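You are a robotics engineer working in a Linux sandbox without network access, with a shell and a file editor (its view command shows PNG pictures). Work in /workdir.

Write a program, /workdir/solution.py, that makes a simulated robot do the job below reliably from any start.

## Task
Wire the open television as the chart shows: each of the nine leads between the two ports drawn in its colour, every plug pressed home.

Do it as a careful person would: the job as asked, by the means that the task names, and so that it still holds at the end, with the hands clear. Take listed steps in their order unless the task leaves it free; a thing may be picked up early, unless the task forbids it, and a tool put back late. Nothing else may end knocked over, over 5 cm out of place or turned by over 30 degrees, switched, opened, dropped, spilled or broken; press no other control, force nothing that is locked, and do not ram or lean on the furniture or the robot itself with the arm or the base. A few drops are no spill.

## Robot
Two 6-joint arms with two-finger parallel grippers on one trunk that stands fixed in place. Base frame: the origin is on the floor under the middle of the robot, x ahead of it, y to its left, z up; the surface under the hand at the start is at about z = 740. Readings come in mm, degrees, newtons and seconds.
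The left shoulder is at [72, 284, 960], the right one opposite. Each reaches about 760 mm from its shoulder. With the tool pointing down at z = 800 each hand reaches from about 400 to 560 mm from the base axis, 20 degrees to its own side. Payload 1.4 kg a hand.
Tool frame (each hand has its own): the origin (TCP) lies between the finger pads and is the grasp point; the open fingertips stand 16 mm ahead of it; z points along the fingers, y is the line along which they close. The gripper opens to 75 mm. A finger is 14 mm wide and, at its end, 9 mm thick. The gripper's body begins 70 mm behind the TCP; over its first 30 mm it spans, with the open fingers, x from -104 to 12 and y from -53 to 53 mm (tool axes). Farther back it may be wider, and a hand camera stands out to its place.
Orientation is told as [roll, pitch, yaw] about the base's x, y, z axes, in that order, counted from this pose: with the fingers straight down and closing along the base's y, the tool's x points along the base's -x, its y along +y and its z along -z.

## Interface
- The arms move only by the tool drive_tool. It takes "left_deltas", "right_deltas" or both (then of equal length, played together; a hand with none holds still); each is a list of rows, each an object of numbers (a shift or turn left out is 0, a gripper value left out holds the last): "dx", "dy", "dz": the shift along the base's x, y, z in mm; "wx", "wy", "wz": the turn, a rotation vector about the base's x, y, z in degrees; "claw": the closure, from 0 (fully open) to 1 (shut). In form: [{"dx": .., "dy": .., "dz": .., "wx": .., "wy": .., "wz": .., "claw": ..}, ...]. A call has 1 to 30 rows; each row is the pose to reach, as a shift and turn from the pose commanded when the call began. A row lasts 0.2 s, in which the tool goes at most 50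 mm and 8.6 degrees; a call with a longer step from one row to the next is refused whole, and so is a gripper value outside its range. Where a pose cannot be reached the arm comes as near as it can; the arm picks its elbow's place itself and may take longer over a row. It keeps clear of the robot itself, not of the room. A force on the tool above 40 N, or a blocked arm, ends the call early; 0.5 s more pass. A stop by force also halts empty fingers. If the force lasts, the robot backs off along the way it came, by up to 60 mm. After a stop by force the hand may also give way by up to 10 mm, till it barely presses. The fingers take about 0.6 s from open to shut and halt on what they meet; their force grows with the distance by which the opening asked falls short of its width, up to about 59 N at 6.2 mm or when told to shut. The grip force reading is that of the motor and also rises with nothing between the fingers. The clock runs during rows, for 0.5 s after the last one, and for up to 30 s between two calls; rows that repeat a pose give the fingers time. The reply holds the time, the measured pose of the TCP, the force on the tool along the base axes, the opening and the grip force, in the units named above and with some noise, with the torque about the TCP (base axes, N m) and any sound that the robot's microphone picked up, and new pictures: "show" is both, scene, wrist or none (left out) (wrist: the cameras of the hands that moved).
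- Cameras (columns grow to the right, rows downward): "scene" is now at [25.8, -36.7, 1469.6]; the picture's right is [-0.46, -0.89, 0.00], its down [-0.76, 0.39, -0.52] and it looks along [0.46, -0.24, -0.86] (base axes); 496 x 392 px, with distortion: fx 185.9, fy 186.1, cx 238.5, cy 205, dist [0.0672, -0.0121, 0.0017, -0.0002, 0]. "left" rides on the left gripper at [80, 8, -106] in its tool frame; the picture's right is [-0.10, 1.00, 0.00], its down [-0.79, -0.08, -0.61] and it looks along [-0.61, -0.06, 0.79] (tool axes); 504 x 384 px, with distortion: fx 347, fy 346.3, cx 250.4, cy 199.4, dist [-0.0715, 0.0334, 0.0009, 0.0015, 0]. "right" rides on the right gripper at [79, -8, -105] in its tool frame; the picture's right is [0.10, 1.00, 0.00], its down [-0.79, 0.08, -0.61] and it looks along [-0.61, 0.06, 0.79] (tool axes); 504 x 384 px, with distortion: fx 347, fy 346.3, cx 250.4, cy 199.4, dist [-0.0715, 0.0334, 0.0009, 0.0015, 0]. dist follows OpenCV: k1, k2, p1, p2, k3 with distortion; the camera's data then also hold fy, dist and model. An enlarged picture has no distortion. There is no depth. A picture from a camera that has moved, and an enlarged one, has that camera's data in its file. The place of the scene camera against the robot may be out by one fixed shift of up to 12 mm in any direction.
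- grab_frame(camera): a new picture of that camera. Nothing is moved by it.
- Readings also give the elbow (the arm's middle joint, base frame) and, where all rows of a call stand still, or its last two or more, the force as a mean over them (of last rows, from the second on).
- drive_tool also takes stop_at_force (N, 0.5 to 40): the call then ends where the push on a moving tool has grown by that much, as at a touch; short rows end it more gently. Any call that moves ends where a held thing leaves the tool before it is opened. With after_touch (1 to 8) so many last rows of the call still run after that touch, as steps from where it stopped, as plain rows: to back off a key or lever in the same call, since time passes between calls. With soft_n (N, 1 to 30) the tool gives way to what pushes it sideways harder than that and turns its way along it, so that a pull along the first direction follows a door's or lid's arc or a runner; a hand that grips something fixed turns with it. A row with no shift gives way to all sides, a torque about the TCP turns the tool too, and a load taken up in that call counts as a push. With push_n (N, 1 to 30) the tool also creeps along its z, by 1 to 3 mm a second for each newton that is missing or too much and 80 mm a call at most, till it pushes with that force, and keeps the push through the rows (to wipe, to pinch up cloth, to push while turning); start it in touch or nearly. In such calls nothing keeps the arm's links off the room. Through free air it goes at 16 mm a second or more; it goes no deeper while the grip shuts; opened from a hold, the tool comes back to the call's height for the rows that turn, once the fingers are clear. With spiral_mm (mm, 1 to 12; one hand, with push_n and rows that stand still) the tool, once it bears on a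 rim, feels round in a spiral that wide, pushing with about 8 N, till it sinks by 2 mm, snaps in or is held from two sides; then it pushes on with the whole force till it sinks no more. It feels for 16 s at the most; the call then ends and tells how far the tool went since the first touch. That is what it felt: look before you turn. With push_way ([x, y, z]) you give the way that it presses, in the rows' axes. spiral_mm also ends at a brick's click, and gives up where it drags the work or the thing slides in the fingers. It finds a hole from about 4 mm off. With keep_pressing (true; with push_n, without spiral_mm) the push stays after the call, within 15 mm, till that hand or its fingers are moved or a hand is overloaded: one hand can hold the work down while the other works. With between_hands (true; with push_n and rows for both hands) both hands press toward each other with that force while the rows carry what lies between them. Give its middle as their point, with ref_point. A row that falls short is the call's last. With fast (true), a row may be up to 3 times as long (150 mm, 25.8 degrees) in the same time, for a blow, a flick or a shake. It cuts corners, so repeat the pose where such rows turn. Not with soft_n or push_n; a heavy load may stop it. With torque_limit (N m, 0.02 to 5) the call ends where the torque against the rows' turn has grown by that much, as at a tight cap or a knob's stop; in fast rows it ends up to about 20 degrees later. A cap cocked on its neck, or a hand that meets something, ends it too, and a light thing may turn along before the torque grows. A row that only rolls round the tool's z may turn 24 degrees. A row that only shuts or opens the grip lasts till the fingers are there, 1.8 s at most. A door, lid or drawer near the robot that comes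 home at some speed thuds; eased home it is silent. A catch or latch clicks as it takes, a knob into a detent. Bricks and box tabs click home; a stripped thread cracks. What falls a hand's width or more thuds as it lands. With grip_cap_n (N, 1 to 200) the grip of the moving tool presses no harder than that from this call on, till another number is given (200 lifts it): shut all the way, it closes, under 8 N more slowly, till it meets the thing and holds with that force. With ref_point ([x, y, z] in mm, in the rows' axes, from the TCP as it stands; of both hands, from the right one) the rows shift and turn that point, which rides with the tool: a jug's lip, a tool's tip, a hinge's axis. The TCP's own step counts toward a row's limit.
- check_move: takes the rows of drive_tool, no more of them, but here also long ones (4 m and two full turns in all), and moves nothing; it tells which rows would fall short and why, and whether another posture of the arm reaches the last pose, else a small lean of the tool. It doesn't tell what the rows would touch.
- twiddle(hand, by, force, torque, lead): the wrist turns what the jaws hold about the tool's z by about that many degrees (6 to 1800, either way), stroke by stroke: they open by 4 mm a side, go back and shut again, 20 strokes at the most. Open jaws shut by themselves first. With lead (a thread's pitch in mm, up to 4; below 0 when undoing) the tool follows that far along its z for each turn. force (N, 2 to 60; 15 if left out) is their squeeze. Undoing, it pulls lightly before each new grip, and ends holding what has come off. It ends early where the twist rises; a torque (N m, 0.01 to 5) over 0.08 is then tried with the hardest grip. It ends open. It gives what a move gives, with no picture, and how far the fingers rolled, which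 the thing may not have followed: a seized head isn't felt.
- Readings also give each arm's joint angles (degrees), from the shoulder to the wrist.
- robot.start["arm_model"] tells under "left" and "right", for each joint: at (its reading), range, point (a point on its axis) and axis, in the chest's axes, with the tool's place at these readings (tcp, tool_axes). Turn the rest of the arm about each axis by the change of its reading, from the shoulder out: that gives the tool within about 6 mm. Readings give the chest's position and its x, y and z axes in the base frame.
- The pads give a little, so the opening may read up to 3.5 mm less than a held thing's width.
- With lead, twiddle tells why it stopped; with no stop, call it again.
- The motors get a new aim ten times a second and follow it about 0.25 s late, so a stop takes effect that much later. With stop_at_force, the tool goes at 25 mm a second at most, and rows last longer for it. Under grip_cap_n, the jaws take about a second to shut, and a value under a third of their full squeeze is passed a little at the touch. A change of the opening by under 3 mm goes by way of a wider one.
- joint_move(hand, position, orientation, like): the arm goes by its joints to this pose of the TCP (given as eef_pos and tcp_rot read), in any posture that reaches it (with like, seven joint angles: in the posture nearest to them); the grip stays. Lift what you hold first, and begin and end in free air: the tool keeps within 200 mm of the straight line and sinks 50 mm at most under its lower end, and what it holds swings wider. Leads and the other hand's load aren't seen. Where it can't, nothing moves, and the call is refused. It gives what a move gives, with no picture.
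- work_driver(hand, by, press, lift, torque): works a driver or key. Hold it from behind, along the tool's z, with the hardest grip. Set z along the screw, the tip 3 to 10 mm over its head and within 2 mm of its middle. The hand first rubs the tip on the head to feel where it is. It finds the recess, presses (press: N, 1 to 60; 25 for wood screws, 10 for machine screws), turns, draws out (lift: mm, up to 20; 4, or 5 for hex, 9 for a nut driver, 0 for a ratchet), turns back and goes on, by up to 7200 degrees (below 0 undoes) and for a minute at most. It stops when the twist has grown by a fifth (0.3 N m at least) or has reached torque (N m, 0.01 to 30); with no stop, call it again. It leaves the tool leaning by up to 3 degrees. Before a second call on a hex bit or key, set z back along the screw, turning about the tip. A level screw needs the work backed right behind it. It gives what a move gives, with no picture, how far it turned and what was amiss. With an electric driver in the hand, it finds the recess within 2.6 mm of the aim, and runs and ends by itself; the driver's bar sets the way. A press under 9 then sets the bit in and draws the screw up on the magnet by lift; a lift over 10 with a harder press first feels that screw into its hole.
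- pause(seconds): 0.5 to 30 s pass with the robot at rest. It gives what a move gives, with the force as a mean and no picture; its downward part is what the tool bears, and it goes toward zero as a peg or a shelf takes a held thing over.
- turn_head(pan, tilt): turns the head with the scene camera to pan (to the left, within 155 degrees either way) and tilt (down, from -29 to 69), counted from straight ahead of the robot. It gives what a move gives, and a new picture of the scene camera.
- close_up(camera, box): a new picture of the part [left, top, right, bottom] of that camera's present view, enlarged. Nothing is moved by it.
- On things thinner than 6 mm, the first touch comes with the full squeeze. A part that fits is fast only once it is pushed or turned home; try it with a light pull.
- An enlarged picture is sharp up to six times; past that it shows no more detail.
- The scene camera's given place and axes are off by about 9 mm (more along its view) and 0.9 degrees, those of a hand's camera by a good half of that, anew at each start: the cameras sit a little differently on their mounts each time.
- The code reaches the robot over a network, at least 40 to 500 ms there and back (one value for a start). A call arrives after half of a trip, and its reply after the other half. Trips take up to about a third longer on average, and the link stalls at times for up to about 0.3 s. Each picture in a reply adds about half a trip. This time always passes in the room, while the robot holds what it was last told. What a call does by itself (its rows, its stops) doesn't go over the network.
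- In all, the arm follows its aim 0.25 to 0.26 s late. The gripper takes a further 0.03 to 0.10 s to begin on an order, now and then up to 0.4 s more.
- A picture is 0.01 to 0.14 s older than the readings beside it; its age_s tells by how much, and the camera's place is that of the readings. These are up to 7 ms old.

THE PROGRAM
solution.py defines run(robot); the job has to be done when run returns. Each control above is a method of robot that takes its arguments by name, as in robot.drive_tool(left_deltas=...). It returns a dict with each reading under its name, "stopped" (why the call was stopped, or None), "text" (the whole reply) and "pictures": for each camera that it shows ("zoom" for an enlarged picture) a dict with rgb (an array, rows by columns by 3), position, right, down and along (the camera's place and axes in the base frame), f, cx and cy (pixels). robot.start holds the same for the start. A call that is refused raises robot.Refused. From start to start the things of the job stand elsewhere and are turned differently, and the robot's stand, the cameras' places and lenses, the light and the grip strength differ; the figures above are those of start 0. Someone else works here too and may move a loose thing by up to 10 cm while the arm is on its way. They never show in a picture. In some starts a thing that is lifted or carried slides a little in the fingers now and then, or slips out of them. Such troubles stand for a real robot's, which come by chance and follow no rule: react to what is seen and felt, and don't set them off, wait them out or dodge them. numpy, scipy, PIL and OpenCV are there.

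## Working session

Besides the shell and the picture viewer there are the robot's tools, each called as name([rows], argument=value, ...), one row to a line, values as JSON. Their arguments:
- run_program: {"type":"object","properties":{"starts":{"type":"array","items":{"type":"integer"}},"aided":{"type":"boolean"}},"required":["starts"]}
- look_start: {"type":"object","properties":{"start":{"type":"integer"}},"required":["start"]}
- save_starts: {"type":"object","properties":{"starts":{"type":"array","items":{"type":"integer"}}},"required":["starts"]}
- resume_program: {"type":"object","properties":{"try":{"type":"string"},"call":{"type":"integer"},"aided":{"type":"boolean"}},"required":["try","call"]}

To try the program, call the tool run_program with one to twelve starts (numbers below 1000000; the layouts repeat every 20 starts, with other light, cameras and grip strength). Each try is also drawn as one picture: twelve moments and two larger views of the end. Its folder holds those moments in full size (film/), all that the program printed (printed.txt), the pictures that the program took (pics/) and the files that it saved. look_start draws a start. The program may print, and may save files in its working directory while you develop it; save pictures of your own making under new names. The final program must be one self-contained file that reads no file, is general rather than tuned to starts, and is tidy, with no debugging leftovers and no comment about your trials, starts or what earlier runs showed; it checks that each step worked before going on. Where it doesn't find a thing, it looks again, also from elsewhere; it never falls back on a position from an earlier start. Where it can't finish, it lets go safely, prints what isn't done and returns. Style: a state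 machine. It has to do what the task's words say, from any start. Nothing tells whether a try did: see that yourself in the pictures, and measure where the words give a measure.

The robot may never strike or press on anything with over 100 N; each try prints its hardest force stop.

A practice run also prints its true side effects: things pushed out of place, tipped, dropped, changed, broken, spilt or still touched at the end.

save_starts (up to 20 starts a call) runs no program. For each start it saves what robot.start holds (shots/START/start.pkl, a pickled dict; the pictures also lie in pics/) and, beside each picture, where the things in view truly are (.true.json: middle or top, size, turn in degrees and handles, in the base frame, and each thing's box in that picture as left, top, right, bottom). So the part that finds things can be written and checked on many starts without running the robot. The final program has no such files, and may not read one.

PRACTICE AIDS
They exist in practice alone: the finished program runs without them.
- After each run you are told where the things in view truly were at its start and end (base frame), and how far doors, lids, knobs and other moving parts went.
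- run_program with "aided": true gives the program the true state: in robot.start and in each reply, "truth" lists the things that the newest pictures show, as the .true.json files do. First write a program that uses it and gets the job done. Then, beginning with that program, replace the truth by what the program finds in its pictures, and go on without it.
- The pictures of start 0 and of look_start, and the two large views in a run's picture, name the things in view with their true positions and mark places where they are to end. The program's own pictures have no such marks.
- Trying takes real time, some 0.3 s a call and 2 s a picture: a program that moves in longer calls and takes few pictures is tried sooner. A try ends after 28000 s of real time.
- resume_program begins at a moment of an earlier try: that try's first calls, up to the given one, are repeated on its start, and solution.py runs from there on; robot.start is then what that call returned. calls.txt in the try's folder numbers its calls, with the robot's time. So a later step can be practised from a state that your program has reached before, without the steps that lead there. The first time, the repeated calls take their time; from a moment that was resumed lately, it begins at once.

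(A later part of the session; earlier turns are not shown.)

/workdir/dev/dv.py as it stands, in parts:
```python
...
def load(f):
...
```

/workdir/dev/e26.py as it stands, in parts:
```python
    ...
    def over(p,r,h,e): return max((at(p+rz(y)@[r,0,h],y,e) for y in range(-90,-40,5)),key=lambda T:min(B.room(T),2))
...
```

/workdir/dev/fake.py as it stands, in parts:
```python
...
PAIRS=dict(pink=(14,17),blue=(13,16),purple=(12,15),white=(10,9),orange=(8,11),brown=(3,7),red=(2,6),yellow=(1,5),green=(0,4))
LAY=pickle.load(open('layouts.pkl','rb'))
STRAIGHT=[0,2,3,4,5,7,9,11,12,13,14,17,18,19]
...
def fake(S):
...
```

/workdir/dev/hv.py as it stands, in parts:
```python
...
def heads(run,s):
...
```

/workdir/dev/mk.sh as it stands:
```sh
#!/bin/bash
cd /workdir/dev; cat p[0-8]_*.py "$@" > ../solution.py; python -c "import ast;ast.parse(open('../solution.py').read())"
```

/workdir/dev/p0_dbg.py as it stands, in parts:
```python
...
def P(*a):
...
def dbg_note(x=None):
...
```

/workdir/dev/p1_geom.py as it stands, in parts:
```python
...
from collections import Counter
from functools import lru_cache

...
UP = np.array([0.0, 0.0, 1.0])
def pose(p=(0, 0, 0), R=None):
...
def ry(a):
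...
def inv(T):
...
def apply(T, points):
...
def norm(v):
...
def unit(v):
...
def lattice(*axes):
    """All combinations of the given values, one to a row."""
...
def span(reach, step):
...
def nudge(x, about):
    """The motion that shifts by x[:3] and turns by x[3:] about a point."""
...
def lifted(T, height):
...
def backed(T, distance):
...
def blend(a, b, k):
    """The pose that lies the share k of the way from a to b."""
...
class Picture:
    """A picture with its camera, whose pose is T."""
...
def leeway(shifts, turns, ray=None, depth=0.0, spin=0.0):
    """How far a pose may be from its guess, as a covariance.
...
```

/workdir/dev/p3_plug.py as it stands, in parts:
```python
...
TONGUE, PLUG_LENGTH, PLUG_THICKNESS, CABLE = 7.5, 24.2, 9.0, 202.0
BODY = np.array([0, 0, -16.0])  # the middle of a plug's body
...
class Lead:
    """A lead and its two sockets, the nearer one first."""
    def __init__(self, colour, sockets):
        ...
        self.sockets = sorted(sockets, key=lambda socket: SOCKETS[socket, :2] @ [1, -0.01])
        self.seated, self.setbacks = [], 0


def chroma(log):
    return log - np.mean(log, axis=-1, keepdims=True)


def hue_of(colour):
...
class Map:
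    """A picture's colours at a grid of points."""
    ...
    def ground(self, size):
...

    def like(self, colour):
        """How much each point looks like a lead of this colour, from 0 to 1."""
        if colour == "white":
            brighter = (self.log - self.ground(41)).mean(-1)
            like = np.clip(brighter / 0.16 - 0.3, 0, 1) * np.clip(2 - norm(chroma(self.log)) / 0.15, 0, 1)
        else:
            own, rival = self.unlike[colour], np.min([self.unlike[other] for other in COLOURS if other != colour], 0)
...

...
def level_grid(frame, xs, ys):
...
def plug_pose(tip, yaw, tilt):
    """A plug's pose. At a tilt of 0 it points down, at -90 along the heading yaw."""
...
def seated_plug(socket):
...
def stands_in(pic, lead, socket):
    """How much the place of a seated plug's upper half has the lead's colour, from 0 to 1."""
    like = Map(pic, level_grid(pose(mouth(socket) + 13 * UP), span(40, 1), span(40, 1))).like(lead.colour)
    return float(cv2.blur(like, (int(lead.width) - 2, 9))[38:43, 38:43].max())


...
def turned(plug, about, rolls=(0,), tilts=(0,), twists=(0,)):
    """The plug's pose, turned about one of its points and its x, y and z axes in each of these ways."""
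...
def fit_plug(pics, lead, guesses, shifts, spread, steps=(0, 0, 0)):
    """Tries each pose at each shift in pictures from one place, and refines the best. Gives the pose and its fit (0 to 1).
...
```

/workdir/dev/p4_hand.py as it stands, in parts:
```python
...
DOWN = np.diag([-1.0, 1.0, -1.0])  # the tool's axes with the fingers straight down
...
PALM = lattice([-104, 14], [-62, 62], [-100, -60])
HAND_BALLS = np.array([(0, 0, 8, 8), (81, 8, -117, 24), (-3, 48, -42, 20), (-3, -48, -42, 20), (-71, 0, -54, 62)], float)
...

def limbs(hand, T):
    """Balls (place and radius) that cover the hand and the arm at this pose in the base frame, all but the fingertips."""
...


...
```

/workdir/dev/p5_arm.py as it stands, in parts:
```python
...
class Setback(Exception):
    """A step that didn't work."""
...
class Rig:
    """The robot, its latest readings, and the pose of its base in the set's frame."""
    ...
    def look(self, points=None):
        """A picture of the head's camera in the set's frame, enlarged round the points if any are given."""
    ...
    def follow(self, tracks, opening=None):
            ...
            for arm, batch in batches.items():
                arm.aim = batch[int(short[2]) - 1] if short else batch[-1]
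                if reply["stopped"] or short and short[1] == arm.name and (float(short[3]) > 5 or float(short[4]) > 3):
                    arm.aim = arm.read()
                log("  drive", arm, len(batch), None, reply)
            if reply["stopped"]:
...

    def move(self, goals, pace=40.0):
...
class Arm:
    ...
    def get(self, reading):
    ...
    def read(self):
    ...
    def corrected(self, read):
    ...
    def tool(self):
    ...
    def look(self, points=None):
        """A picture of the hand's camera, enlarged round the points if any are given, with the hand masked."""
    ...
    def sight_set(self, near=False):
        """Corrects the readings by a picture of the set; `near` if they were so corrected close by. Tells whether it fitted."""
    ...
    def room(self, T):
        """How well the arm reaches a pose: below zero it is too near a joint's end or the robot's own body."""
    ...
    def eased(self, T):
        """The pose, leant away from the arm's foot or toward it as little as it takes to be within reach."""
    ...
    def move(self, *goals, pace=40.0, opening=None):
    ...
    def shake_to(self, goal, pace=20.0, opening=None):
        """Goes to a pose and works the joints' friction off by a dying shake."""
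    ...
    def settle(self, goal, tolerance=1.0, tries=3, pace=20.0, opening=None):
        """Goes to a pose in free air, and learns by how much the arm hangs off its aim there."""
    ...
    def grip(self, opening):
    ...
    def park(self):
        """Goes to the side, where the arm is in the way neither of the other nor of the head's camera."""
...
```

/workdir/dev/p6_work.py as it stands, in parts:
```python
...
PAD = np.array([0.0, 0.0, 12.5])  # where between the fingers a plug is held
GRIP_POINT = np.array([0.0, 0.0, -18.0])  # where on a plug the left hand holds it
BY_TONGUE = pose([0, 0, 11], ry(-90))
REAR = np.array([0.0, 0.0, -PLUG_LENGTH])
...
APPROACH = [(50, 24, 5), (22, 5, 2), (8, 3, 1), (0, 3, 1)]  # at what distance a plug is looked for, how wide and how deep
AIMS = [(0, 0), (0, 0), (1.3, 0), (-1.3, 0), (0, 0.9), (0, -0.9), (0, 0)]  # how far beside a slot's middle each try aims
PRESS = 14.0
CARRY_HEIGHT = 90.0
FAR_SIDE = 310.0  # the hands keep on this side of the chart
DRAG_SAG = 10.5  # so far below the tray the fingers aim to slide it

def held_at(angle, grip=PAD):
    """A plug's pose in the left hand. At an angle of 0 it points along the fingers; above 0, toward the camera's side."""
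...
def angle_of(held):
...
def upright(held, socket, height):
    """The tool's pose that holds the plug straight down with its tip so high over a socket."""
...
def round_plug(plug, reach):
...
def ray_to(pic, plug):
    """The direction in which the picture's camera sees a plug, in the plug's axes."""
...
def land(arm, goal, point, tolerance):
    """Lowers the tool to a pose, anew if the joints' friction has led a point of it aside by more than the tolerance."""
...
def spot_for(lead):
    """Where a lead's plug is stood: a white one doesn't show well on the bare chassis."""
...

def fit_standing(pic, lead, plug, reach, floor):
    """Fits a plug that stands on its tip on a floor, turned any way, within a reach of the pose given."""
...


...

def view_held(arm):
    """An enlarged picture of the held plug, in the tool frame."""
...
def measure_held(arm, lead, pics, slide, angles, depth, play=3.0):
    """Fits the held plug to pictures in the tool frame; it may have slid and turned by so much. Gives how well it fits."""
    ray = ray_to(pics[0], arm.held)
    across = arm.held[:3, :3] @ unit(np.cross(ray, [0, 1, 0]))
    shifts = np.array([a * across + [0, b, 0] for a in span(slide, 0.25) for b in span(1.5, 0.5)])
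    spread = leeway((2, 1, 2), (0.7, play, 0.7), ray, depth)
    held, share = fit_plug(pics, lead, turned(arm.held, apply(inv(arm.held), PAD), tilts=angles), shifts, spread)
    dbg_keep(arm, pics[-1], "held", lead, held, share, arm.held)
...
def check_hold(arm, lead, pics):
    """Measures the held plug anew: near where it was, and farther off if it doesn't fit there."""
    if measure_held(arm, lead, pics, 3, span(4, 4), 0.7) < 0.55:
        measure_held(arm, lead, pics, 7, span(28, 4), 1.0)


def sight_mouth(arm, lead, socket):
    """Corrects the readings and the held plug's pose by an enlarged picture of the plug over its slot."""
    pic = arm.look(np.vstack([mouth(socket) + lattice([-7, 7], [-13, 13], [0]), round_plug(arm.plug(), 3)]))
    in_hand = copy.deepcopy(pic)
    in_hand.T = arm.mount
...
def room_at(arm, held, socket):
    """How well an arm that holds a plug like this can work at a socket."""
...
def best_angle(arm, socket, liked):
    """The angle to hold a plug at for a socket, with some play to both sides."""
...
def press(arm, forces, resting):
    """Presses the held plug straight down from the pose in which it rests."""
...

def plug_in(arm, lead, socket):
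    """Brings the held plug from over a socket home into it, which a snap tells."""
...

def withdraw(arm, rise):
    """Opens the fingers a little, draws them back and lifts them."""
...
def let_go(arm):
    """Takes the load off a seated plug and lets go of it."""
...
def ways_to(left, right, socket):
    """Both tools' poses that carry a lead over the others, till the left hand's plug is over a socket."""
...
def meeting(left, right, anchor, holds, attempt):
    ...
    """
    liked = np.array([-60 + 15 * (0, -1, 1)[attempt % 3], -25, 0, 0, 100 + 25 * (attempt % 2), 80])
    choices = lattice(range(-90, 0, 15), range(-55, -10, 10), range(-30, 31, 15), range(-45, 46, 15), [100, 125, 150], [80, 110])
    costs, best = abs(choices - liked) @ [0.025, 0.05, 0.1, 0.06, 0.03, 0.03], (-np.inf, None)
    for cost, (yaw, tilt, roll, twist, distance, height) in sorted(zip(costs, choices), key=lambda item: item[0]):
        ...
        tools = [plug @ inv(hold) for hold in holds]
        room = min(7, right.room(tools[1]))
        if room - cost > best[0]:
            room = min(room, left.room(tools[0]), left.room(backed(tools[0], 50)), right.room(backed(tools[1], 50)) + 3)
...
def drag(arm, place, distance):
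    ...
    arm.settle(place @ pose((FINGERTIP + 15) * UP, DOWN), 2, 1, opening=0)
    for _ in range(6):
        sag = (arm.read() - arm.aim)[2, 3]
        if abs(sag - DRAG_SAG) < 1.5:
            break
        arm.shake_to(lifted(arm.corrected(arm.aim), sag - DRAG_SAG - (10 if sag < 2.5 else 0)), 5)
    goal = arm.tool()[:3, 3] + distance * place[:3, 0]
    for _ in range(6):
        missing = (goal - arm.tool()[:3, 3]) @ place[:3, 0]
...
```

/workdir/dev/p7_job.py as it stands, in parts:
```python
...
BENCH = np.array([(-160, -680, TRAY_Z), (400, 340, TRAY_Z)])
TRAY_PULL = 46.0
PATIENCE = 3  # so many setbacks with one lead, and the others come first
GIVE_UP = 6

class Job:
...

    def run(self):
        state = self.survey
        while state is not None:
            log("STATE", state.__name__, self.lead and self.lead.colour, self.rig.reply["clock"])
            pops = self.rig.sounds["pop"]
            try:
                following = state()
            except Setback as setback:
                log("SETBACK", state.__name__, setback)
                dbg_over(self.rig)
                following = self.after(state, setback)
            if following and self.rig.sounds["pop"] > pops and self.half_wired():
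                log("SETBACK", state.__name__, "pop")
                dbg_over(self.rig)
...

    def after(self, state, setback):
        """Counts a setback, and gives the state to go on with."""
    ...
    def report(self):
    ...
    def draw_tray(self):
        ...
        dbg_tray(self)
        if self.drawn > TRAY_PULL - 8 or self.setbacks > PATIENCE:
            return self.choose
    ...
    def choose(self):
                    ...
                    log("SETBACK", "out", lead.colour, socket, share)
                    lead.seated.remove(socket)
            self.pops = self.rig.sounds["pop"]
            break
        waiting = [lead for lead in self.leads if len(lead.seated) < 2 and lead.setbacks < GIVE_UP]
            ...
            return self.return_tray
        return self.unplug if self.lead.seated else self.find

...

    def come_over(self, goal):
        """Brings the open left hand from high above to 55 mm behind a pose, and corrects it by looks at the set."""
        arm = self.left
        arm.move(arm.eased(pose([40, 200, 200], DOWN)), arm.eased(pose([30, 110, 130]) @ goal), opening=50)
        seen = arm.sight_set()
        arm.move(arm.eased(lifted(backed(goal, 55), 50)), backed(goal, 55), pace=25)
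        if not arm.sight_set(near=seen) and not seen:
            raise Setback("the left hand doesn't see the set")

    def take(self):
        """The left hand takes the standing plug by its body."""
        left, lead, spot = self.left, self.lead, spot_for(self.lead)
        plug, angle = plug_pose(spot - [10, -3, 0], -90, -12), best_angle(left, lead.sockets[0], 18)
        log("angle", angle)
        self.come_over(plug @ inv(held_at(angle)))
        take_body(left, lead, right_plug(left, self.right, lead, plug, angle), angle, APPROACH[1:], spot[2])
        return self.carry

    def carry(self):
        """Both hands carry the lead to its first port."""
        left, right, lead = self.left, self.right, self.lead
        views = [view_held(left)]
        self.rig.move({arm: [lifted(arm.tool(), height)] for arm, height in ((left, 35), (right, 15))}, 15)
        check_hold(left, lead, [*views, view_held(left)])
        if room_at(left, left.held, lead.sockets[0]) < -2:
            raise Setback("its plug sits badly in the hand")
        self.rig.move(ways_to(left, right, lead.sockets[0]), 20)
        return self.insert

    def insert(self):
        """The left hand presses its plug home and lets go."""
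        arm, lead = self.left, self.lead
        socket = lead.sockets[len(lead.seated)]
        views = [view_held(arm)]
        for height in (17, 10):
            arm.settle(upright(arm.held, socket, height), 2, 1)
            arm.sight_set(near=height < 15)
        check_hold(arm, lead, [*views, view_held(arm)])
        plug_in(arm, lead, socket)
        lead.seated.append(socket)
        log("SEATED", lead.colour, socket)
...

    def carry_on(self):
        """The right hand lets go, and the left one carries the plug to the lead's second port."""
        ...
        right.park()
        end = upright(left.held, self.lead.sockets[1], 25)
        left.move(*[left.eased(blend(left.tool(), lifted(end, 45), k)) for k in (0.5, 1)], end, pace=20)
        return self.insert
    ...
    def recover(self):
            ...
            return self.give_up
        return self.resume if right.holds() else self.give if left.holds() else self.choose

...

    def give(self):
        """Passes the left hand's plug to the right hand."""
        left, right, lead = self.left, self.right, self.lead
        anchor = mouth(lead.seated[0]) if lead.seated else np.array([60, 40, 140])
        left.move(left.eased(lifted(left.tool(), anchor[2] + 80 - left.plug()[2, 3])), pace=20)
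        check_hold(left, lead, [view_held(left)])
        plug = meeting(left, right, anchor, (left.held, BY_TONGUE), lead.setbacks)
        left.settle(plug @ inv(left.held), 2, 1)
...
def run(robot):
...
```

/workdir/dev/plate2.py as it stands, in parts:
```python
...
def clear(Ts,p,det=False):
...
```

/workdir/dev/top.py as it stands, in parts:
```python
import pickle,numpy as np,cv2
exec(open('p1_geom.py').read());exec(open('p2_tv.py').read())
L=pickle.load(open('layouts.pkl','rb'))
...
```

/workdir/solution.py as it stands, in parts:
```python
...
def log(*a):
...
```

```bash
cd /workdir/dev; cat > ed.py <<'E'
def sub(f,a,b,n=1):
    s=open(f).read();assert s.count(a)>=1,(f,a[:60]);assert n==0 or s.count(a)==n,(f,a[:60],s.count(a));open(f,'w').write(s.replace(a,b))
def between(f,a,b,new):
    s=open(f).read();i=s.index(a);j=s.index(b,i+1) if b else len(s);open(f,'w').write(s[:i]+new+s[j:])
E
cat > x3.py <<'E'
from ed import *
f='p1_geom.py'
sub(f,'from functools import lru_cache','from functools import lru_cache, partial')
f='p3_plug.py'
sub(f,'''        self.seated, self.setbacks = [], 0
''','''        self.seated, self.setbacks = [], 0

    @property
    def free(self):
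        """The socket to fill next."""
        return next(socket for socket in self.sockets if socket not in self.seated)
''')
sub(f,'''    def like(self, colour):
        """How much each point looks like a lead of this colour, from 0 to 1."""
        if colour == "white":
            brighter = (self.log - self.ground(41)).mean(-1)
            like = np.clip(brighter / 0.16 - 0.3, 0, 1) * np.clip(2 - norm(chroma(self.log)) / 0.15, 0, 1)
''','''    def like(self, colour, reach=21):
        """How much each point looks like a lead of this colour, from 0 to 1. White outshines the ground within a reach."""
        if colour == "white":
            brighter = self.log.mean(-1) - cv2.dilate(self.ground(31).mean(-1), np.ones((reach, reach), np.uint8))
            like = np.clip(brighter / 0.09 - 0.3, 0, 1) * np.clip(2 - norm(chroma(self.log)) / 0.15, 0, 1)
''')
sub(f,'''    like = Map(pic, level_grid(pose(mouth(socket) + 13 * UP), span(40, 1), span(40, 1))).like(lead.colour)
    return float(cv2.blur(like, (int(lead.width) - 2, 9))[38:43, 38:43].max())''','''    like = Map(pic, level_grid(pose(mouth(socket) + 13 * UP), span(39, 1.3), span(39, 1.3))).like(lead.colour, 1)
    return float(cv2.blur(like, (int(lead.width / 1.3) - 1, 7))[28:33, 28:33].max())''')
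f='p4_hand.py'
sub(f,'''def limbs(hand, T):''','''def lowest(T):
    """The height of the lowest part of the hand at this pose, apart from the fingers."""
    return min(apply(T, PALM)[:, 2].min(), apply(T, HAND_BALLS[1, :3])[2] - HAND_BALLS[1, 3])


def limbs(hand, T):''')
f='p5_arm.py'
sub(f,'''                arm.aim = batch[int(short[2]) - 1] if short else batch[-1]
                if reply["stopped"] or short and short[1] == arm.name and (float(short[3]) > 5 or float(short[4]) > 3):
                    arm.aim = arm.read()
''','''                before, arm.aim = [arm.aim, *batch][:int(short[2]) + 1 if short else None][-2:]
                if reply["stopped"]:
                    arm.aim = arm.read()
                elif short and short[1] == arm.name and "would meet" in reply["text"]:
                    arm.aim = blend(arm.aim, before, min(float(short[3]) / (norm((arm.aim - before)[:3, 3]) + 0.1), 1))
                elif short and short[1] == arm.name and (float(short[3]) > 5 or float(short[4]) > 3):
                    arm.aim = arm.read()
''')
f='p6_work.py'
sub(f,'''AIMS = [(0, 0), (0, 0), (1.3, 0), (-1.3, 0), (0, 0.9), (0, -0.9), (0, 0)]  # how far beside a slot's middle each try aims
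''','''AIMS = [(0, 0), (0, 0), (1.3, 0), (-1.3, 0), (0, 0.9), (0, -0.9)]  # how far beside a slot's middle each try aims
ON_RIM = -0.9  # the height at which a tip reads that is lightly pressed on a socket's rim
''')
sub(f,'DRAG_SAG = 10.5','DRAG_SAG = 14.0')
between(f,'def fit_standing(','def view_held(','''def fit_loose(pic, lead, plug, reach, depth, floor=None):
    """Fits a plug that may be turned any way, within a reach and a depth of the pose given, or with its tip on a floor."""
    sways = (span(10, 10), span(30, 10), span(30, 15)) if reach > 10 else ([0], span(10, 10), span(12, 12))
    shifts = lattice(span(reach, reach / 13), span(reach, reach / 13), span(2 * depth, 10) if floor is None else [0])
    spread = leeway((6, 6, 6), (4, 5, 6), ray_to(pic, plug), depth if floor is None else 1.0)
    if floor is None:
        return fit_plug([pic], lead, turned(plug, BODY, *sways), shifts @ pic.T[:3, :3].T, spread, (4, 4, 6))
    found, share = fit_plug([pic], lead, turned(plug, np.zeros(3), *sways), shifts, spread, (4, 4, 6))
    ray = found[:3, 3] - pic.eye
    return pose(ray * (floor + 0.3 - found[2, 3]) / ray[2]) @ found, share


def fit_fixed(pic, lead, plug, reach, depth):
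    """Fits a plug that is held turned in a known way, within a reach and a depth of the pose given."""
    shifts = lattice(span(reach, reach / 13), span(reach, reach / 13), span(2 * depth, 10)) @ pic.T[:3, :3].T
    return fit_plug([pic], lead, [plug], shifts, leeway((6, 6, 6), (0.5, 0.5, 0.5), ray_to(pic, plug), depth, 4))


def close_in(arm, lead, plug, hold, stages, fit):
    """Goes through stages of the approach that ends with a plug at the pose `hold` in the tool. Gives its pose as seen.

    One near look that doesn't agree with those before is passed over.
    """
    doubts = 0
    for distance, reach, depth in stages:
        goal = backed(plug @ inv(hold), distance)
        if arm.room(goal) < -5:
            raise Setback("its plug is out of reach")
        arm.settle(goal, 1.5 if distance else 1.0, 2, 20 if distance else 5, opening=lead.width + 22)
        pic = arm.look(round_plug(plug, reach))
        found, share = fit(pic, lead, plug, reach, depth)
        dbg_keep(arm, pic, "close", lead, found, share, plug)
        if share > 0.4 and (reach > 10 or norm(apply(found, BODY) - apply(plug, BODY)) < 2 * reach):
            plug = found
        else:
            doubts += 2 if reach > 10 else 1
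        if doubts > (1 if fit != fit_fixed or reach > 10 else 2):
            raise Setback("its plug isn't where it should be")
    return plug


def standing_tilt(angle):
    """The tilt at which a standing plug leaves both hands room, if the left one is to hold it at this angle."""
    return min(-15, angle - 17)


def right_plug(left, right, lead, plug, angle, fit):
    """Looks at the standing plug and rights it by its cable, till the left hand can take it. Gives its pose."""
    for again in (True, True, False):
        plug = close_in(left, lead, plug, held_at(angle), APPROACH[:1], fit)
        wrong = np.degrees(np.arctan2(plug[1, 2], -plug[2, 2])) - standing_tilt(angle)
        log("   wrong", wrong)
        if not again or abs(wrong) < 11:
            return plug
        pull = np.clip(-wrong / 0.85, -25, 25)
        right.move(pose(pull * unit((right.plug() - plug)[:3, 3] * [1, 1, 0])) @ right.tool(), pace=8)
        plug = nudge(np.array([0, 0, 0, 0.85 * pull, 0, 0]), plug[:3, 3]) @ plug


def take_body(arm, lead, plug, angle, stages, fit):
    plug = close_in(arm, lead, plug, held_at(angle), stages, fit)
    held = inv(arm.tool()) @ plug
    if abs(arm.grip(0) - (lead.width - 1.4)) > 1.2:
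        raise Setback("the fingers missed its plug")
    arm.held = held_at(angle_of(held), apply(held, GRIP_POINT) * [1, 0, 1])


def take_tongue(arm, lead, plug):
    plug = close_in(arm, lead, plug, BY_TONGUE, APPROACH, fit_fixed)
    held = inv(arm.tool()) @ plug
    if abs(arm.grip(0) - (lead.width - 3.2)) > 2.5:
        raise Setback("the fingers missed its tongue")
    arm.held = centred(held)


def centred(held):
    """A held plug's pose without what the fingers don't allow: a shift along their y, and turns about their x and z."""
    return pose(held[:3, 3] * [1, 0, 1], ry(angle_of(held)))


''')
sub(f,'BY_TONGUE = pose([0, 0, 11], ry(-90))','BY_TONGUE = pose([1, 0, 9], ry(-90))')
sub(f,'''    ray = ray_to(pics[0], arm.held)
    across = arm.held[:3, :3] @ unit(np.cross(ray, [0, 1, 0]))''','''    ray, guess = ray_to(pics[0], arm.held), centred(arm.held)
    across = guess[:3, :3] @ unit(np.cross(ray, [0, 1, 0]))''')
sub(f,'turned(arm.held, apply(inv(arm.held), PAD), tilts=angles)','turned(guess, apply(inv(guess), PAD), tilts=angles)')
sub(f,'''    """Measures the held plug anew: near where it was, and farther off if it doesn't fit there."""
    if measure_held(arm, lead, pics, 3, span(4, 4), 0.7) < 0.55:
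        measure_held(arm, lead, pics, 7, span(28, 4), 1.0)
''','''    """Measures the held plug anew: near where it was, and farther off if it doesn't fit there."""
    if measure_held(arm, lead, pics, 3, span(4, 4), 0.7) < 0.55:
        measure_held(arm, lead, pics, 7, span(28, 4), 1.0)


def sight_line(arm):
    """The direction in which the hand's camera sees the held plug's tip, in the plug's axes."""
    return -unit(apply(inv(arm.held), arm.mount[:3, 3]))
''')
between(f,'def plug_in(','def withdraw(','''def hover(arm, lead, socket):
    """Holds the plug as low over its slot as leaves that in view, and corrects the readings there."""
    ray = sight_line(arm)
    height = np.clip(4.5 * ray[2] / abs(ray[0]), 4.5, 11)
    arm.settle(upright(arm.held, socket, height), 0.8, 2)
    if not sight_mouth(arm, lead, socket):
        arm.settle(upright(arm.held, socket, height + 5), 2, 1)
        arm.sight_set(near=True)
        sight_mouth(arm, lead, socket)
        arm.settle(upright(arm.held, socket, height), 0.8, 2)


def plug_in(arm, lead, socket):
    """Brings the held plug from over a socket home into it, which a snap tells.

    The camera judges the plug's distance only roughly. Where a light touch finds its tip at the wrong height,
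    the plug is farther or nearer than it seemed, and so beside the slot.
    """
    sounds, misses = arm.rig.sounds, 0
    for _ in range(len(AIMS) + 3):
        if misses == len(AIMS) or room_at(arm, arm.held, socket) < -3 or angle_of(arm.held) < -24:
            break
        snaps = sounds["snap"]
        hover(arm, lead, socket)
        land(arm, pose([*AIMS[misses], 0]) @ upright(arm.held, socket, -0.8), arm.held[:3, 3], (0.9, 0.6))
        resting = arm.corrected(arm.aim)
        press(arm, [1, 2, 3, 3], resting)
        touched = arm.plug()[2, 3]
        if -3.6 < touched < 0.3:
            press(arm, [5, 7, 9, 11, PRESS, PRESS, PRESS], resting)
            if sounds["snap"] == snaps and arm.plug()[2, 3] < touched - 3.5:
                press(arm, [17, 20, 20, 20], resting)
            if sounds["snap"] == snaps:
                press(arm, [8, 3, 2], resting)
        if sounds["snap"] > snaps:
            return
        log("   MISS touched", touched, "now", arm.plug()[:3, 3] - mouth(socket))
        dbg_look(arm, "miss", lead, socket)
        ray, risen = sight_line(arm), lifted(arm.tool(), 11)
        arm.held = arm.held @ pose(np.clip((touched - ON_RIM) / ray[2], -9, 6) * ray)
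        misses += abs(touched - ON_RIM) < 1.2
        arm.move(risen, pace=10)
        check_hold(arm, lead, [view_held(arm)])
    raise Setback("its plug didn't go in")


def place_near(arm, lead, anchor):
    """A level place by the lead's free socket, no farther from an anchor, where the arm can stand its plug and take it."""
    socket = mouth(lead.free)
    places = socket + lattice(span(48, 4), span(48, 4), [0])
    places[:, 2] = top_of(FLOORS, places, 7)
    free = (places[:, 2] == top_of(FLOORS, places, -7)) & (places[:, 2] > TRAY_Z) & (top_of(PARTS, places, 14) == TRAY_Z)
    free &= norm((places - anchor)[:, :2]) < max(norm((socket - anchor)[:2]), 135)
    holds = [arm.held, held_at(best_angle(arm, lead.free, LIKED_ANGLE))]

    def worth(place):
        return min(4, *(arm.room(pose(place, DOWN) @ inv(held)) for held in holds)) - norm(place - socket) / 15

    return max(places[free], key=worth, default=socket)


''')
sub(f,'PRESS = 14.0\n','PRESS = 14.0\nLIKED_ANGLE = 18\n')
sub(f,'''    liked = np.array([-60 + 15 * (0, -1, 1)[attempt % 3], -25, 0, 0, 100 + 25 * (attempt % 2), 80])
    choices = lattice(range(-90, 0, 15), range(-55, -10, 10), range(-30, 31, 15), range(-45, 46, 15), [100, 125, 150], [80, 110])
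''','''    liked = np.array([-60 + 15 * (0, -1, 1)[attempt % 3], -25, 0, 0, 100 + 20 * (attempt % 2), 95])
    choices = lattice(range(-90, 0, 15), range(-55, -10, 10), range(-30, 31, 15), range(-45, 46, 15), [100, 120, 140], [95, 120])
    choices = choices[norm(choices[:, 4:]) < 172]
''')
sub(f,'''        room = min(7, right.room(tools[1]))
''','''        room = min(7, right.room(tools[1]), (min(map(lowest, tools)) - 5) / 3)
''')
sub(f,'''    for _ in range(6):
        missing = (goal - arm.tool()[:3, 3]) @ place[:3, 0]
        log("   drag", missing, (arm.read() - arm.aim)[:3, 3], arm.get("force"))
        if missing * np.sign(distance) < 3 or norm((arm.read() - arm.aim)[:3, 3]) > 60:
            break
        arm.move(pose(np.clip(missing, -30, 30) * place[:3, 0]) @ arm.corrected(arm.aim), pace=5)
''','''    for step in range(10):
        missing = (goal - arm.tool()[:3, 3]) @ way
        log("   drag", missing, (arm.read() - arm.aim)[:3, 3], arm.get("force"))
        if missing < 2 or norm((arm.read() - arm.aim)[:3, 3]) > 80:
            break
        arm.move(pose((np.clip(missing, 7, 20) if step else 35) * way) @ arm.corrected(arm.aim), pace=5)
''')
sub(f,'''    goal = arm.tool()[:3, 3] + distance * place[:3, 0]
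''','''    way = np.sign(distance) * place[:3, 0]
    goal = arm.tool()[:3, 3] + (abs(distance) + 4) * way
''')
sub(f,'(10 if sag < 2.5 else 0)','(8 if sag < 2.5 else 0)')
f='p7_job.py'
between(f,'    def run(self):','    def after(','''    def run(self):
        state = self.survey
        while state is not None:
            log("STATE", state.__name__, self.lead and self.lead.colour, self.rig.reply["clock"])
            try:
                state = state()
            except Setback as setback:
                log("SETBACK", state.__name__, setback)
                dbg_over(self.rig)
                state = self.after(state, setback)
        self.report()

''')
sub(f,'if self.drawn > TRAY_PULL - 8 or','if self.drawn > TRAY_PULL - 10 or')
sub(f,'return self.unplug if self.lead.seated else self.find','''if not self.lead.seated:
            return self.find
        return self.unplug if self.failed == self.retake and self.lead.setbacks % 2 == 0 else self.retake''')
between(f,'    def come_over(','    def carry_on(','''    def come_over(self, goal):
        """Brings the open left hand from high above to 55 mm behind a pose, and corrects it by looks at the set."""
        arm = self.left
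        aside = [30, np.clip(60 - goal[1, 3], 0, 110), 130]
        arm.move(arm.eased(pose([60, 220, 200], DOWN)), arm.eased(pose(aside) @ goal), opening=50)
        seen = arm.sight_set()
        arm.move(arm.eased(lifted(backed(goal, 55), 50)), arm.eased(backed(goal, 55)), pace=25)
        if not arm.sight_set(near=seen) and not seen:
            raise Setback("the left hand doesn't see the set")

    def take(self):
        """The left hand takes the standing plug by its body."""
        left, lead, spot = self.left, self.lead, spot_for(self.lead)
        angle, fit = best_angle(left, lead.free, LIKED_ANGLE), partial(fit_loose, floor=spot[2])
        plug = plug_pose(spot - [10, -3, 0], -90, standing_tilt(angle) + 3)
        log("angle", angle)
        self.come_over(plug @ inv(held_at(angle)))
        take_body(left, lead, right_plug(left, self.right, lead, plug, angle, fit), angle, APPROACH[1:], fit)
        return self.carry

    def carry(self):
        """Both hands draw back from under the wired leads, and carry this one over them to its first port."""
        left, right, lead = self.left, self.right, self.lead
        views = [view_held(left)]
        for way in ([0, 0, 15], [-20, -60, 10]):
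            self.rig.move({arm: [arm.eased(pose(way) @ arm.tool())] for arm in (left, right)}, 15)
        check_hold(left, lead, [*views, view_held(left)])
        self.rig.move(ways_to(left, right, lead.free), 20)
        return self.insert

    def insert(self):
        """The left hand presses its plug home and lets go."""
        arm, lead, socket = self.left, self.lead, self.lead.free
        if room_at(arm, arm.held, socket) < -3:
            raise Setback("its plug sits badly in the hand")
        views = [view_held(arm)]
        for height in (17, 10):
            arm.settle(upright(arm.held, socket, height), 2, 1)
            arm.sight_set(near=height < 15)
        check_hold(arm, lead, [*views, view_held(arm)])
        plug_in(arm, lead, socket)
        lead.seated.append(socket)
        log("SEATED", lead.colour, socket)
        let_go(arm)
        return self.hand_over if len(lead.seated) == 1 else self.choose

    def hand_over(self):
        """The left hand takes hold of the plug that the right hand has kept."""
        left, right, lead = self.left, self.right, self.lead
        hold = held_at(best_angle(left, lead.free, LIKED_ANGLE + 3))
        measure_held(right, lead, [view_held(right)], 2, span(24, 8), 1.0)
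        plug = meeting(left, right, mouth(lead.seated[0]), (hold, right.held), lead.setbacks)
        left.move(left.eased(lifted(backed(plug @ inv(hold), 100), 20)), opening=60)
        right.move(plug @ inv(right.held), pace=15)
        right.settle(plug @ inv(right.held), 3, 1)
        right.sight_set()
        take_body(left, lead, right.plug(), angle_of(hold), APPROACH, fit_fixed)
        left.held = left.held @ pose(-SHADE_BIAS * sight_line(left))
        check_hold(left, lead, [view_held(left)])
        return self.carry_on

''')
sub(f,'TRAY_PULL = 46.0\n','TRAY_PULL = 46.0\nSHADE_BIAS = 1.5  # so much farther a plug seems in the other hand\'s shade\n')
sub(f,'''        end = upright(left.held, self.lead.sockets[1], 25)
        left.move(*[left.eased(blend(left.tool(), lifted(end, 45), k)) for k in (0.5, 1)], end, pace=20)''','''        end = upright(left.held, self.lead.free, 25)
        left.move(*[left.eased(T) for T in (blend(left.tool(), lifted(end, 45), 0.5), lifted(end, 45), end)], pace=20)''')
between(f,'        return self.resume if right.holds()','    def give(','''        if left.holds() and self.failed != self.hand_over and self.failed != self.give:
            return self.regrip
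        return self.resume if right.holds() else self.give if left.holds() else self.choose

    def regrip(self):
        """The left hand stands its plug beside the port, where the cable keeps it upright, and takes it anew."""
        arm, lead = self.left, self.lead
        place = place_near(arm, lead, mouth(lead.seated[0]) if lead.seated else self.right.plug()[:3, 3])
        log("place", place)
        arm.move(arm.eased(lifted(arm.tool(), max(20 - arm.plug()[2, 3], 0))), pace=10)
        arm.settle(arm.eased(pose([*place[:2], 15], DOWN) @ inv(arm.held)), 2, 1)
        arm.sight_set()
        check_hold(arm, lead, [view_held(arm)])
        arm.shake_to(arm.eased(pose(place, DOWN) @ inv(arm.held)), 5)
        press(arm, [1, 2, 2], arm.corrected(arm.aim))
        plug, arm.held = lifted(arm.plug(), place[2] - arm.plug()[2, 3]), None
        arm.grip(lead.width + 22)
        angle = best_angle(arm, lead.free, LIKED_ANGLE)
        take_body(arm, lead, plug, angle, [(22, 12, 2), *APPROACH[2:]], partial(fit_loose, floor=place[2]))
        return self.raise_plug

    def retake(self):
        """The left hand takes a plug that has come out, and that its cable keeps near the port."""
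        arm, lead = self.left, self.lead
        plug, angle = lifted(seated_plug(lead.free), 8), best_angle(arm, lead.free, LIKED_ANGLE)
        self.come_over(plug @ inv(held_at(angle)))
        take_body(arm, lead, plug, angle, APPROACH, fit_loose)
        return self.raise_plug

    def raise_plug(self):
        arm = self.left
        arm.move(arm.eased(lifted(arm.tool(), 22 - arm.plug()[2, 3])), pace=8)
        check_hold(arm, self.lead, [view_held(arm)])
        return self.insert

    def resume(self):
        """Goes on with the lead in the right hand alone."""
        left, right = self.left, self.right
        if left.holds():
            withdraw(left, 100)
        if self.lead.seated:
            return self.hand_over
        left.park()
        right.move(right.eased(lifted(right.tool(), 290 - right.tool()[2, 3])), pace=20)
        return self.stand

    def unplug(self):
        """Pulls out the one seated plug of a lead whose other plug can't be taken, to begin anew."""
        arm, lead = self.left, self.lead
        socket = lead.seated[0]
        angle = best_angle(arm, socket, LIKED_ANGLE)
        self.come_over(upright(held_at(angle), socket, -TONGUE))
        take_body(arm, lead, seated_plug(socket), angle, APPROACH, fit_fixed)
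        lead.seated.clear()
        self.pops += 1
        arm.move(lifted(arm.tool(), 40), pace=4)
        return self.give

''')
sub(f,'''        anchor = mouth(lead.seated[0]) if lead.seated else np.array([60, 40, 140])
        left.move(left.eased(lifted(left.tool(), anchor[2] + 80 - left.plug()[2, 3])), pace=20)
        check_hold(left, lead, [view_held(left)])
        plug = meeting(left, right, anchor, (left.held, BY_TONGUE), lead.setbacks)''','''        left.move(left.eased(lifted(left.tool(), 230 - left.plug()[2, 3])), pace=10)
        check_hold(left, lead, [view_held(left)])
        plug = meeting(left, right, np.array([60, 40, 130]), (left.held, BY_TONGUE), lead.setbacks)''')
sub(f,'''        if left.holds() and self.failed != self.hand_over and self.failed != self.give:
''','''        if left.holds() and self.failed not in (self.hand_over, self.unplug, self.give):
''')
E
python x3.py && ./mk.sh && python - <<'E'
import subprocess
print(subprocess.run('python -m pyflakes ../solution.py',shell=True,capture_output=True,text=True).stdout[:1500])
E
cat e31.py
```

```text
def ONLY(seed):
    sets=[('pink','blue'),('brown','purple'),('white','yellow'),('red','orange'),('blue','green'),('brown','white')]
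    return sets[seed%6]
```

```bash
cd /workdir/dev; cat > x4.py <<'E'
from ed import *
f='p6_work.py'
sub(f,'''        if share > 0.4 and (reach > 10 or norm(apply(found, BODY) - apply(plug, BODY)) < 2 * reach):
            plug = found
        else:
            doubts += 2 if reach > 10 else 1
        if doubts > (1 if fit != fit_fixed or reach > 10 else 2):
            raise Setback("its plug isn't where it should be")
''','''        if share > 0.4 if reach > 10 else share > 0.35 and norm(apply(found, BODY) - apply(plug, BODY)) < 2 * reach:
            plug = found
        elif reach > 10 or doubted:
            raise Setback("its plug isn't where it should be")
        else:
            doubted = True
''')
sub(f,'    doubts = 0\n','    doubted = False\n')
f='p3_plug.py'
sub(f,'''        self.seated, self.setbacks = [], 0

''','''        self.seated, self.setbacks = [], 0
        self.loose = None  # the pose in which a plug that is in no socket is expected

''')
f='p7_job.py'
sub(f,'arm.move(arm.eased(pose([60, 220, 200], DOWN)),','arm.move(arm.eased(pose([40, 200, 200], DOWN)),')
sub(f,'''        if left.holds() and self.failed not in (self.hand_over, self.unplug, self.give):
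            return self.regrip
''','''        if left.holds() and right.holds() != bool(lead.seated):
            return self.failed if self.failed in (self.carry, self.carry_on) else self.regrip
''')
sub(f,'''                    lead.seated.remove(socket)
''','''                    lead.seated.remove(socket)
                    lead.loose = lifted(seated_plug(socket), 8)
''')
sub(f,'''        plug, arm.held = lifted(arm.plug(), place[2] - arm.plug()[2, 3]), None
''','''        lead.loose, arm.held = lifted(arm.plug(), place[2] - arm.plug()[2, 3]), None
''')
sub(f,'take_body(arm, lead, plug, angle, [(22, 12, 2)','take_body(arm, lead, lead.loose, angle, [(22, 12, 2)')
sub(f,'''        plug, angle = lifted(seated_plug(lead.free), 8), best_angle(arm, lead.free, LIKED_ANGLE)
        self.come_over(plug @ inv(held_at(angle)))
        take_body(arm, lead, plug, angle, APPROACH, fit_loose)
''','''        angle = best_angle(arm, lead.free, LIKED_ANGLE)
        self.come_over(lead.loose @ inv(held_at(angle)))
        take_body(arm, lead, lead.loose, angle, APPROACH, fit_loose)
''')
sub(f,'''        return self.unplug if self.failed == self.retake and self.lead.setbacks % 2 == 0 else self.retake''','''        return self.unplug if self.lead.loose is None or self.failed == self.retake and self.lead.setbacks > 2 else self.retake''')
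sub(f,'''        arm = self.left
        arm.move(arm.eased(lifted(arm.tool(), 22 - arm.plug()[2, 3])), pace=8)
''','''        arm, pops = self.left, self.rig.sounds["pop"]
        arm.move(arm.eased(lifted(arm.tool(), 22 - arm.plug()[2, 3])), pace=8)
        self.pops += self.rig.sounds["pop"] - pops
''')
sub(f,'''        lead.seated.append(socket)
''','''        lead.seated.append(socket)
        lead.loose = None
''')
sub(f,'return self.hand_over if len(lead.seated) == 1 else self.choose','return self.hand_over if self.right.holds() else self.choose')
E
python x4.py; cat > e34.py <<'E'

_K=[0]
def ONLY(seed):
    sets=[('pink','yellow','green'),('brown','yellow','orange'),('white','orange','green'),('red','yellow','green'),('blue','purple','orange'),('brown','white','red')]
    return sets[seed%6]
_call2=Rig.call
def call2(self,control,**k):
    if self.reply['clock']>1000: print('time cap');raise KeyboardInterrupt
    return _call2(self,control,**k)
Rig.call=call2
def run(robot):
    try: Job(robot).run()
    except KeyboardInterrupt: pass
_plug_in=plug_in;_ORDER=[];_DONE=set()
def plug_in(arm,lead,socket):
    if lead.colour not in _ORDER: _ORDER.append(lead.colour)
    if lead.colour==_ORDER[0] and socket not in _DONE and (lead.seated or _SEED%12<6):
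        _DONE.add(socket);raise Setback('TEST regrip')
    _plug_in(arm,lead,socket)
_let_go=let_go
def let_go(arm):
    if len(_ORDER)==2 and not arm.rig.right.holds() and 'pop' not in _DONE:
        _DONE.add('pop');P('TEST pop');arm.move(lifted(arm.tool(),10),lifted(arm.tool(),22),pace=5);arm.move(lifted(arm.tool(),-3),pace=5)
    _let_go(arm)
E
./mk.sh e34.py; cat > c2.py <<'E'
from fake import *
import time
class A2(Arm):
    def tool(s): return s.T
for s in STRAIGHT[::2]:
    S,Y=LAY[s];L,R=fake(S);L.__class__=R.__class__=A2;o=[]
    for c,pr in PAIRS.items():
        lead=Lead(c,pr);lead.seated=[lead.sockets[0]];a=best_angle(L,lead.free,21);R.held=pose([0,0,12],ry(-90));L.held=held_at(a)
        t=time.time();P_=meeting(L,R,mouth(lead.seated[0]),(L.held,R.held),0);n=dbg_note();t=time.time()-t
        L.held=held_at(35);p=place_near(L,lead,mouth(lead.seated[0]))
        o.append(f"{c[:2]} a{a} {' '.join(str(int(v)) for v in n)} p{int(p[0]-mouth(lead.free)[0])},{int(p[1]-mouth(lead.free)[1])}")
    print(s,' | '.join(o))
E
python c2.py; cat > t8.py <<'E'
from t6 import *
from hv import heads
o=[]
for s in (60,63,65,67,69,71,73,77,78,79):
    d=f'/workdir/runs/052_start{s}';H=[h for h in heads('052',s) if h[1]['cx']>340 and h[1]['f']>600 and h[1]['cy']<150]
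    ks=sorted(glob.glob(d+'/s0*.pkl'))
    for h,k in list(zip(H,ks))[2::2]:
        k=pickle.load(open(k,'rb'));j=dict(h[1]);j['rgb']=np.array(Image.open(h[0]).convert('RGB'));pic=Picture(j);pic.T=k['T']
        if abs(pic.f[0]-k['f'][0])>1: continue
        for c,pr in PAIRS.items():
            for so in pr: o.append((c,so in k['seated'][c],round(stands_in(pic,Lead(c,pr),so),2)))
for c in PAIRS: print(c,'in',sorted(v for cc,i,v in o if cc==c and i)[:6],'out',sorted(v for cc,i,v in o if cc==c and not i)[-4:])
E
sed -i '1a from fake import PAIRS' t8.py; python t8.py
```

```text
0 pi a21 -75 -45 0 0 140 95 6 p0,24 | bl a21 -90 -25 0 0 100 95 7 p0,-24 | pu a30 -90 -25 0 0 100 95 7 p-24,-12 | wh a21 -75 -25 0 0 100 95 7 p-24,0 | or a24 -90 -25 0 0 100 95 7 p-24,0 | br a15 -60 -35 0 0 100 95 7 p32,32 | re a15 -60 -25 0 0 100 95 7 p24,0 | ye a15 -75 -25 0 0 100 95 7 p12,-24 | gr a15 -75 -25 0 0 100 95 7 p24,-4
3 pi a21 -60 -55 30 0 100 95 7 p0,24 | bl a21 -75 -25 0 0 100 95 7 p0,-24 | pu a21 -90 -25 0 0 100 95 7 p-24,-12 | wh a21 -60 -35 15 0 100 95 7 p-24,0 | or a21 -75 -25 0 0 100 95 7 p-24,0 | br a15 -60 -25 15 15 100 95 7 p24,0 | re a15 -60 -25 0 0 100 95 6 p24,0 | ye a15 -60 -25 0 0 100 95 7 p12,24 | gr a15 -60 -25 0 0 100 95 7 p24,-4
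5 pi a21 -75 -45 15 0 140 95 7 p0,24 | bl a21 -90 -25 0 0 100 95 7 p0,-24 | pu a27 -90 -25 0 0 100 95 7 p-24,-12 | wh a21 -75 -25 0 0 100 95 7 p-24,0 | or a21 -90 -25 0 0 100 95 7 p-24,0 | br a15 -60 -35 0 0 100 95 7 p24,0 | re a18 -60 -25 0 0 100 95 7 p0,-24 | ye a18 -75 -25 0 0 100 95 7 p0,-24 | gr a21 -75 -25 0 0 100 95 7 p0,-24
9 pi a21 -60 -35 15 0 100 95 7 p0,24 | bl a21 -75 -25 0 0 100 95 7 p0,-24 | pu a21 -90 -25 0 0 100 95 7 p-24,-12 | wh a15 -60 -25 0 0 100 95 7 p24,0 | or a21 -90 -25 0 0 100 95 7 p24,20 | br a9 -45 -25 0 0 100 95 7 p48,32 | re a9 -60 -25 0 0 100 95 7 p48,28 | ye a6 -60 -25 0 0 100 95 7 p48,12 | gr a3 -75 -25 0 0 100 95 7 p48,-4
12 pi a21 -60 -55 15 -15 140 95 7 p0,24 | bl a21 -75 -25 0 0 100 95 7 p0,-24 | pu a24 -90 -25 0 0 100 95 7 p-24,-12 | wh a21 -60 -45 0 -15 100 95 7 p-24,0 | or a21 -90 -25 0 0 100 95 7 p-24,0 | br a21 -45 -45 0 -15 120 95 7 p24,0 | re a21 -60 -25 0 0 100 95 7 p0,-24 | ye a21 -60 -25 0 0 100 95 7 p0,-24 | gr a21 -75 -25 0 0 100 95 7 p0,-24
14 pi a21 -60 -45 30 0 100 95 7 p0,24 | bl a21 -75 -25 0 0 100 95 7 p0,-24 | pu a21 -90 -25 0 0 100 95 7 p-24,-12 | wh a21 -60 -35 0 -15 100 95 7 p0,-24 | or a21 -90 -25 0 0 100 95 7 p-24,0 | br a9 -45 -45 0 -15 100 95 7 p48,32 | re a12 -60 -25 0 0 100 95 7 p44,28 | ye a9 -60 -25 0 0 100 95 7 p40,12 | gr a9 -75 -25 0 0 100 95 7 p36,-4
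18 pi a21 -60 -55 15 -15 120 95 6 p0,24 | bl a21 -75 -25 0 0 100 95 7 p0,-24 | pu a21 -90 -25 0 0 100 95 7 p-24,-12 | wh a21 -60 -45 0 -15 100 95 7 p0,-24 | or a21 -90 -25 0 0 100 95 7 p-24,0 | br a9 -45 -45 0 -15 100 95 7 p48,32 | re a12 -60 -25 0 0 100 95 7 p32,-16 | ye a12 -60 -25 0 0 100 95 7 p32,12 | gr a12 -75 -25 0 0 100 95 7 p28,-4
pink in [0.93, 0.94, 0.94, 0.95, 0.95, 0.95] out [0.02, 0.02, 0.02, 0.02]
blue in [1.0, 1.0, 1.0, 1.0, 1.0, 1.0] out [0.02, 0.2, 0.25, 0.31]
purple in [1.0, 1.0, 1.0, 1.0, 1.0, 1.0] out [0.03, 0.05, 0.69, 1.0]
white in [0.85, 0.94, 0.94, 0.98, 0.98, 0.99] out [0.57, 0.58, 0.58, 0.64]
orange in [1.0, 1.0] out [0.4, 0.41, 0.48, 0.48]
brown in [0.9, 0.9, 0.92, 0.93, 0.93, 0.94] out []
red in [0.9, 0.99, 0.99, 1.0, 1.0, 1.0] out [0.0, 0.0, 0.0, 0.0]
yellow in [0.71, 0.88] out [0.0, 0.0, 0.0, 0.0]
green in [] out [0.63, 0.66, 0.67, 0.67]
```

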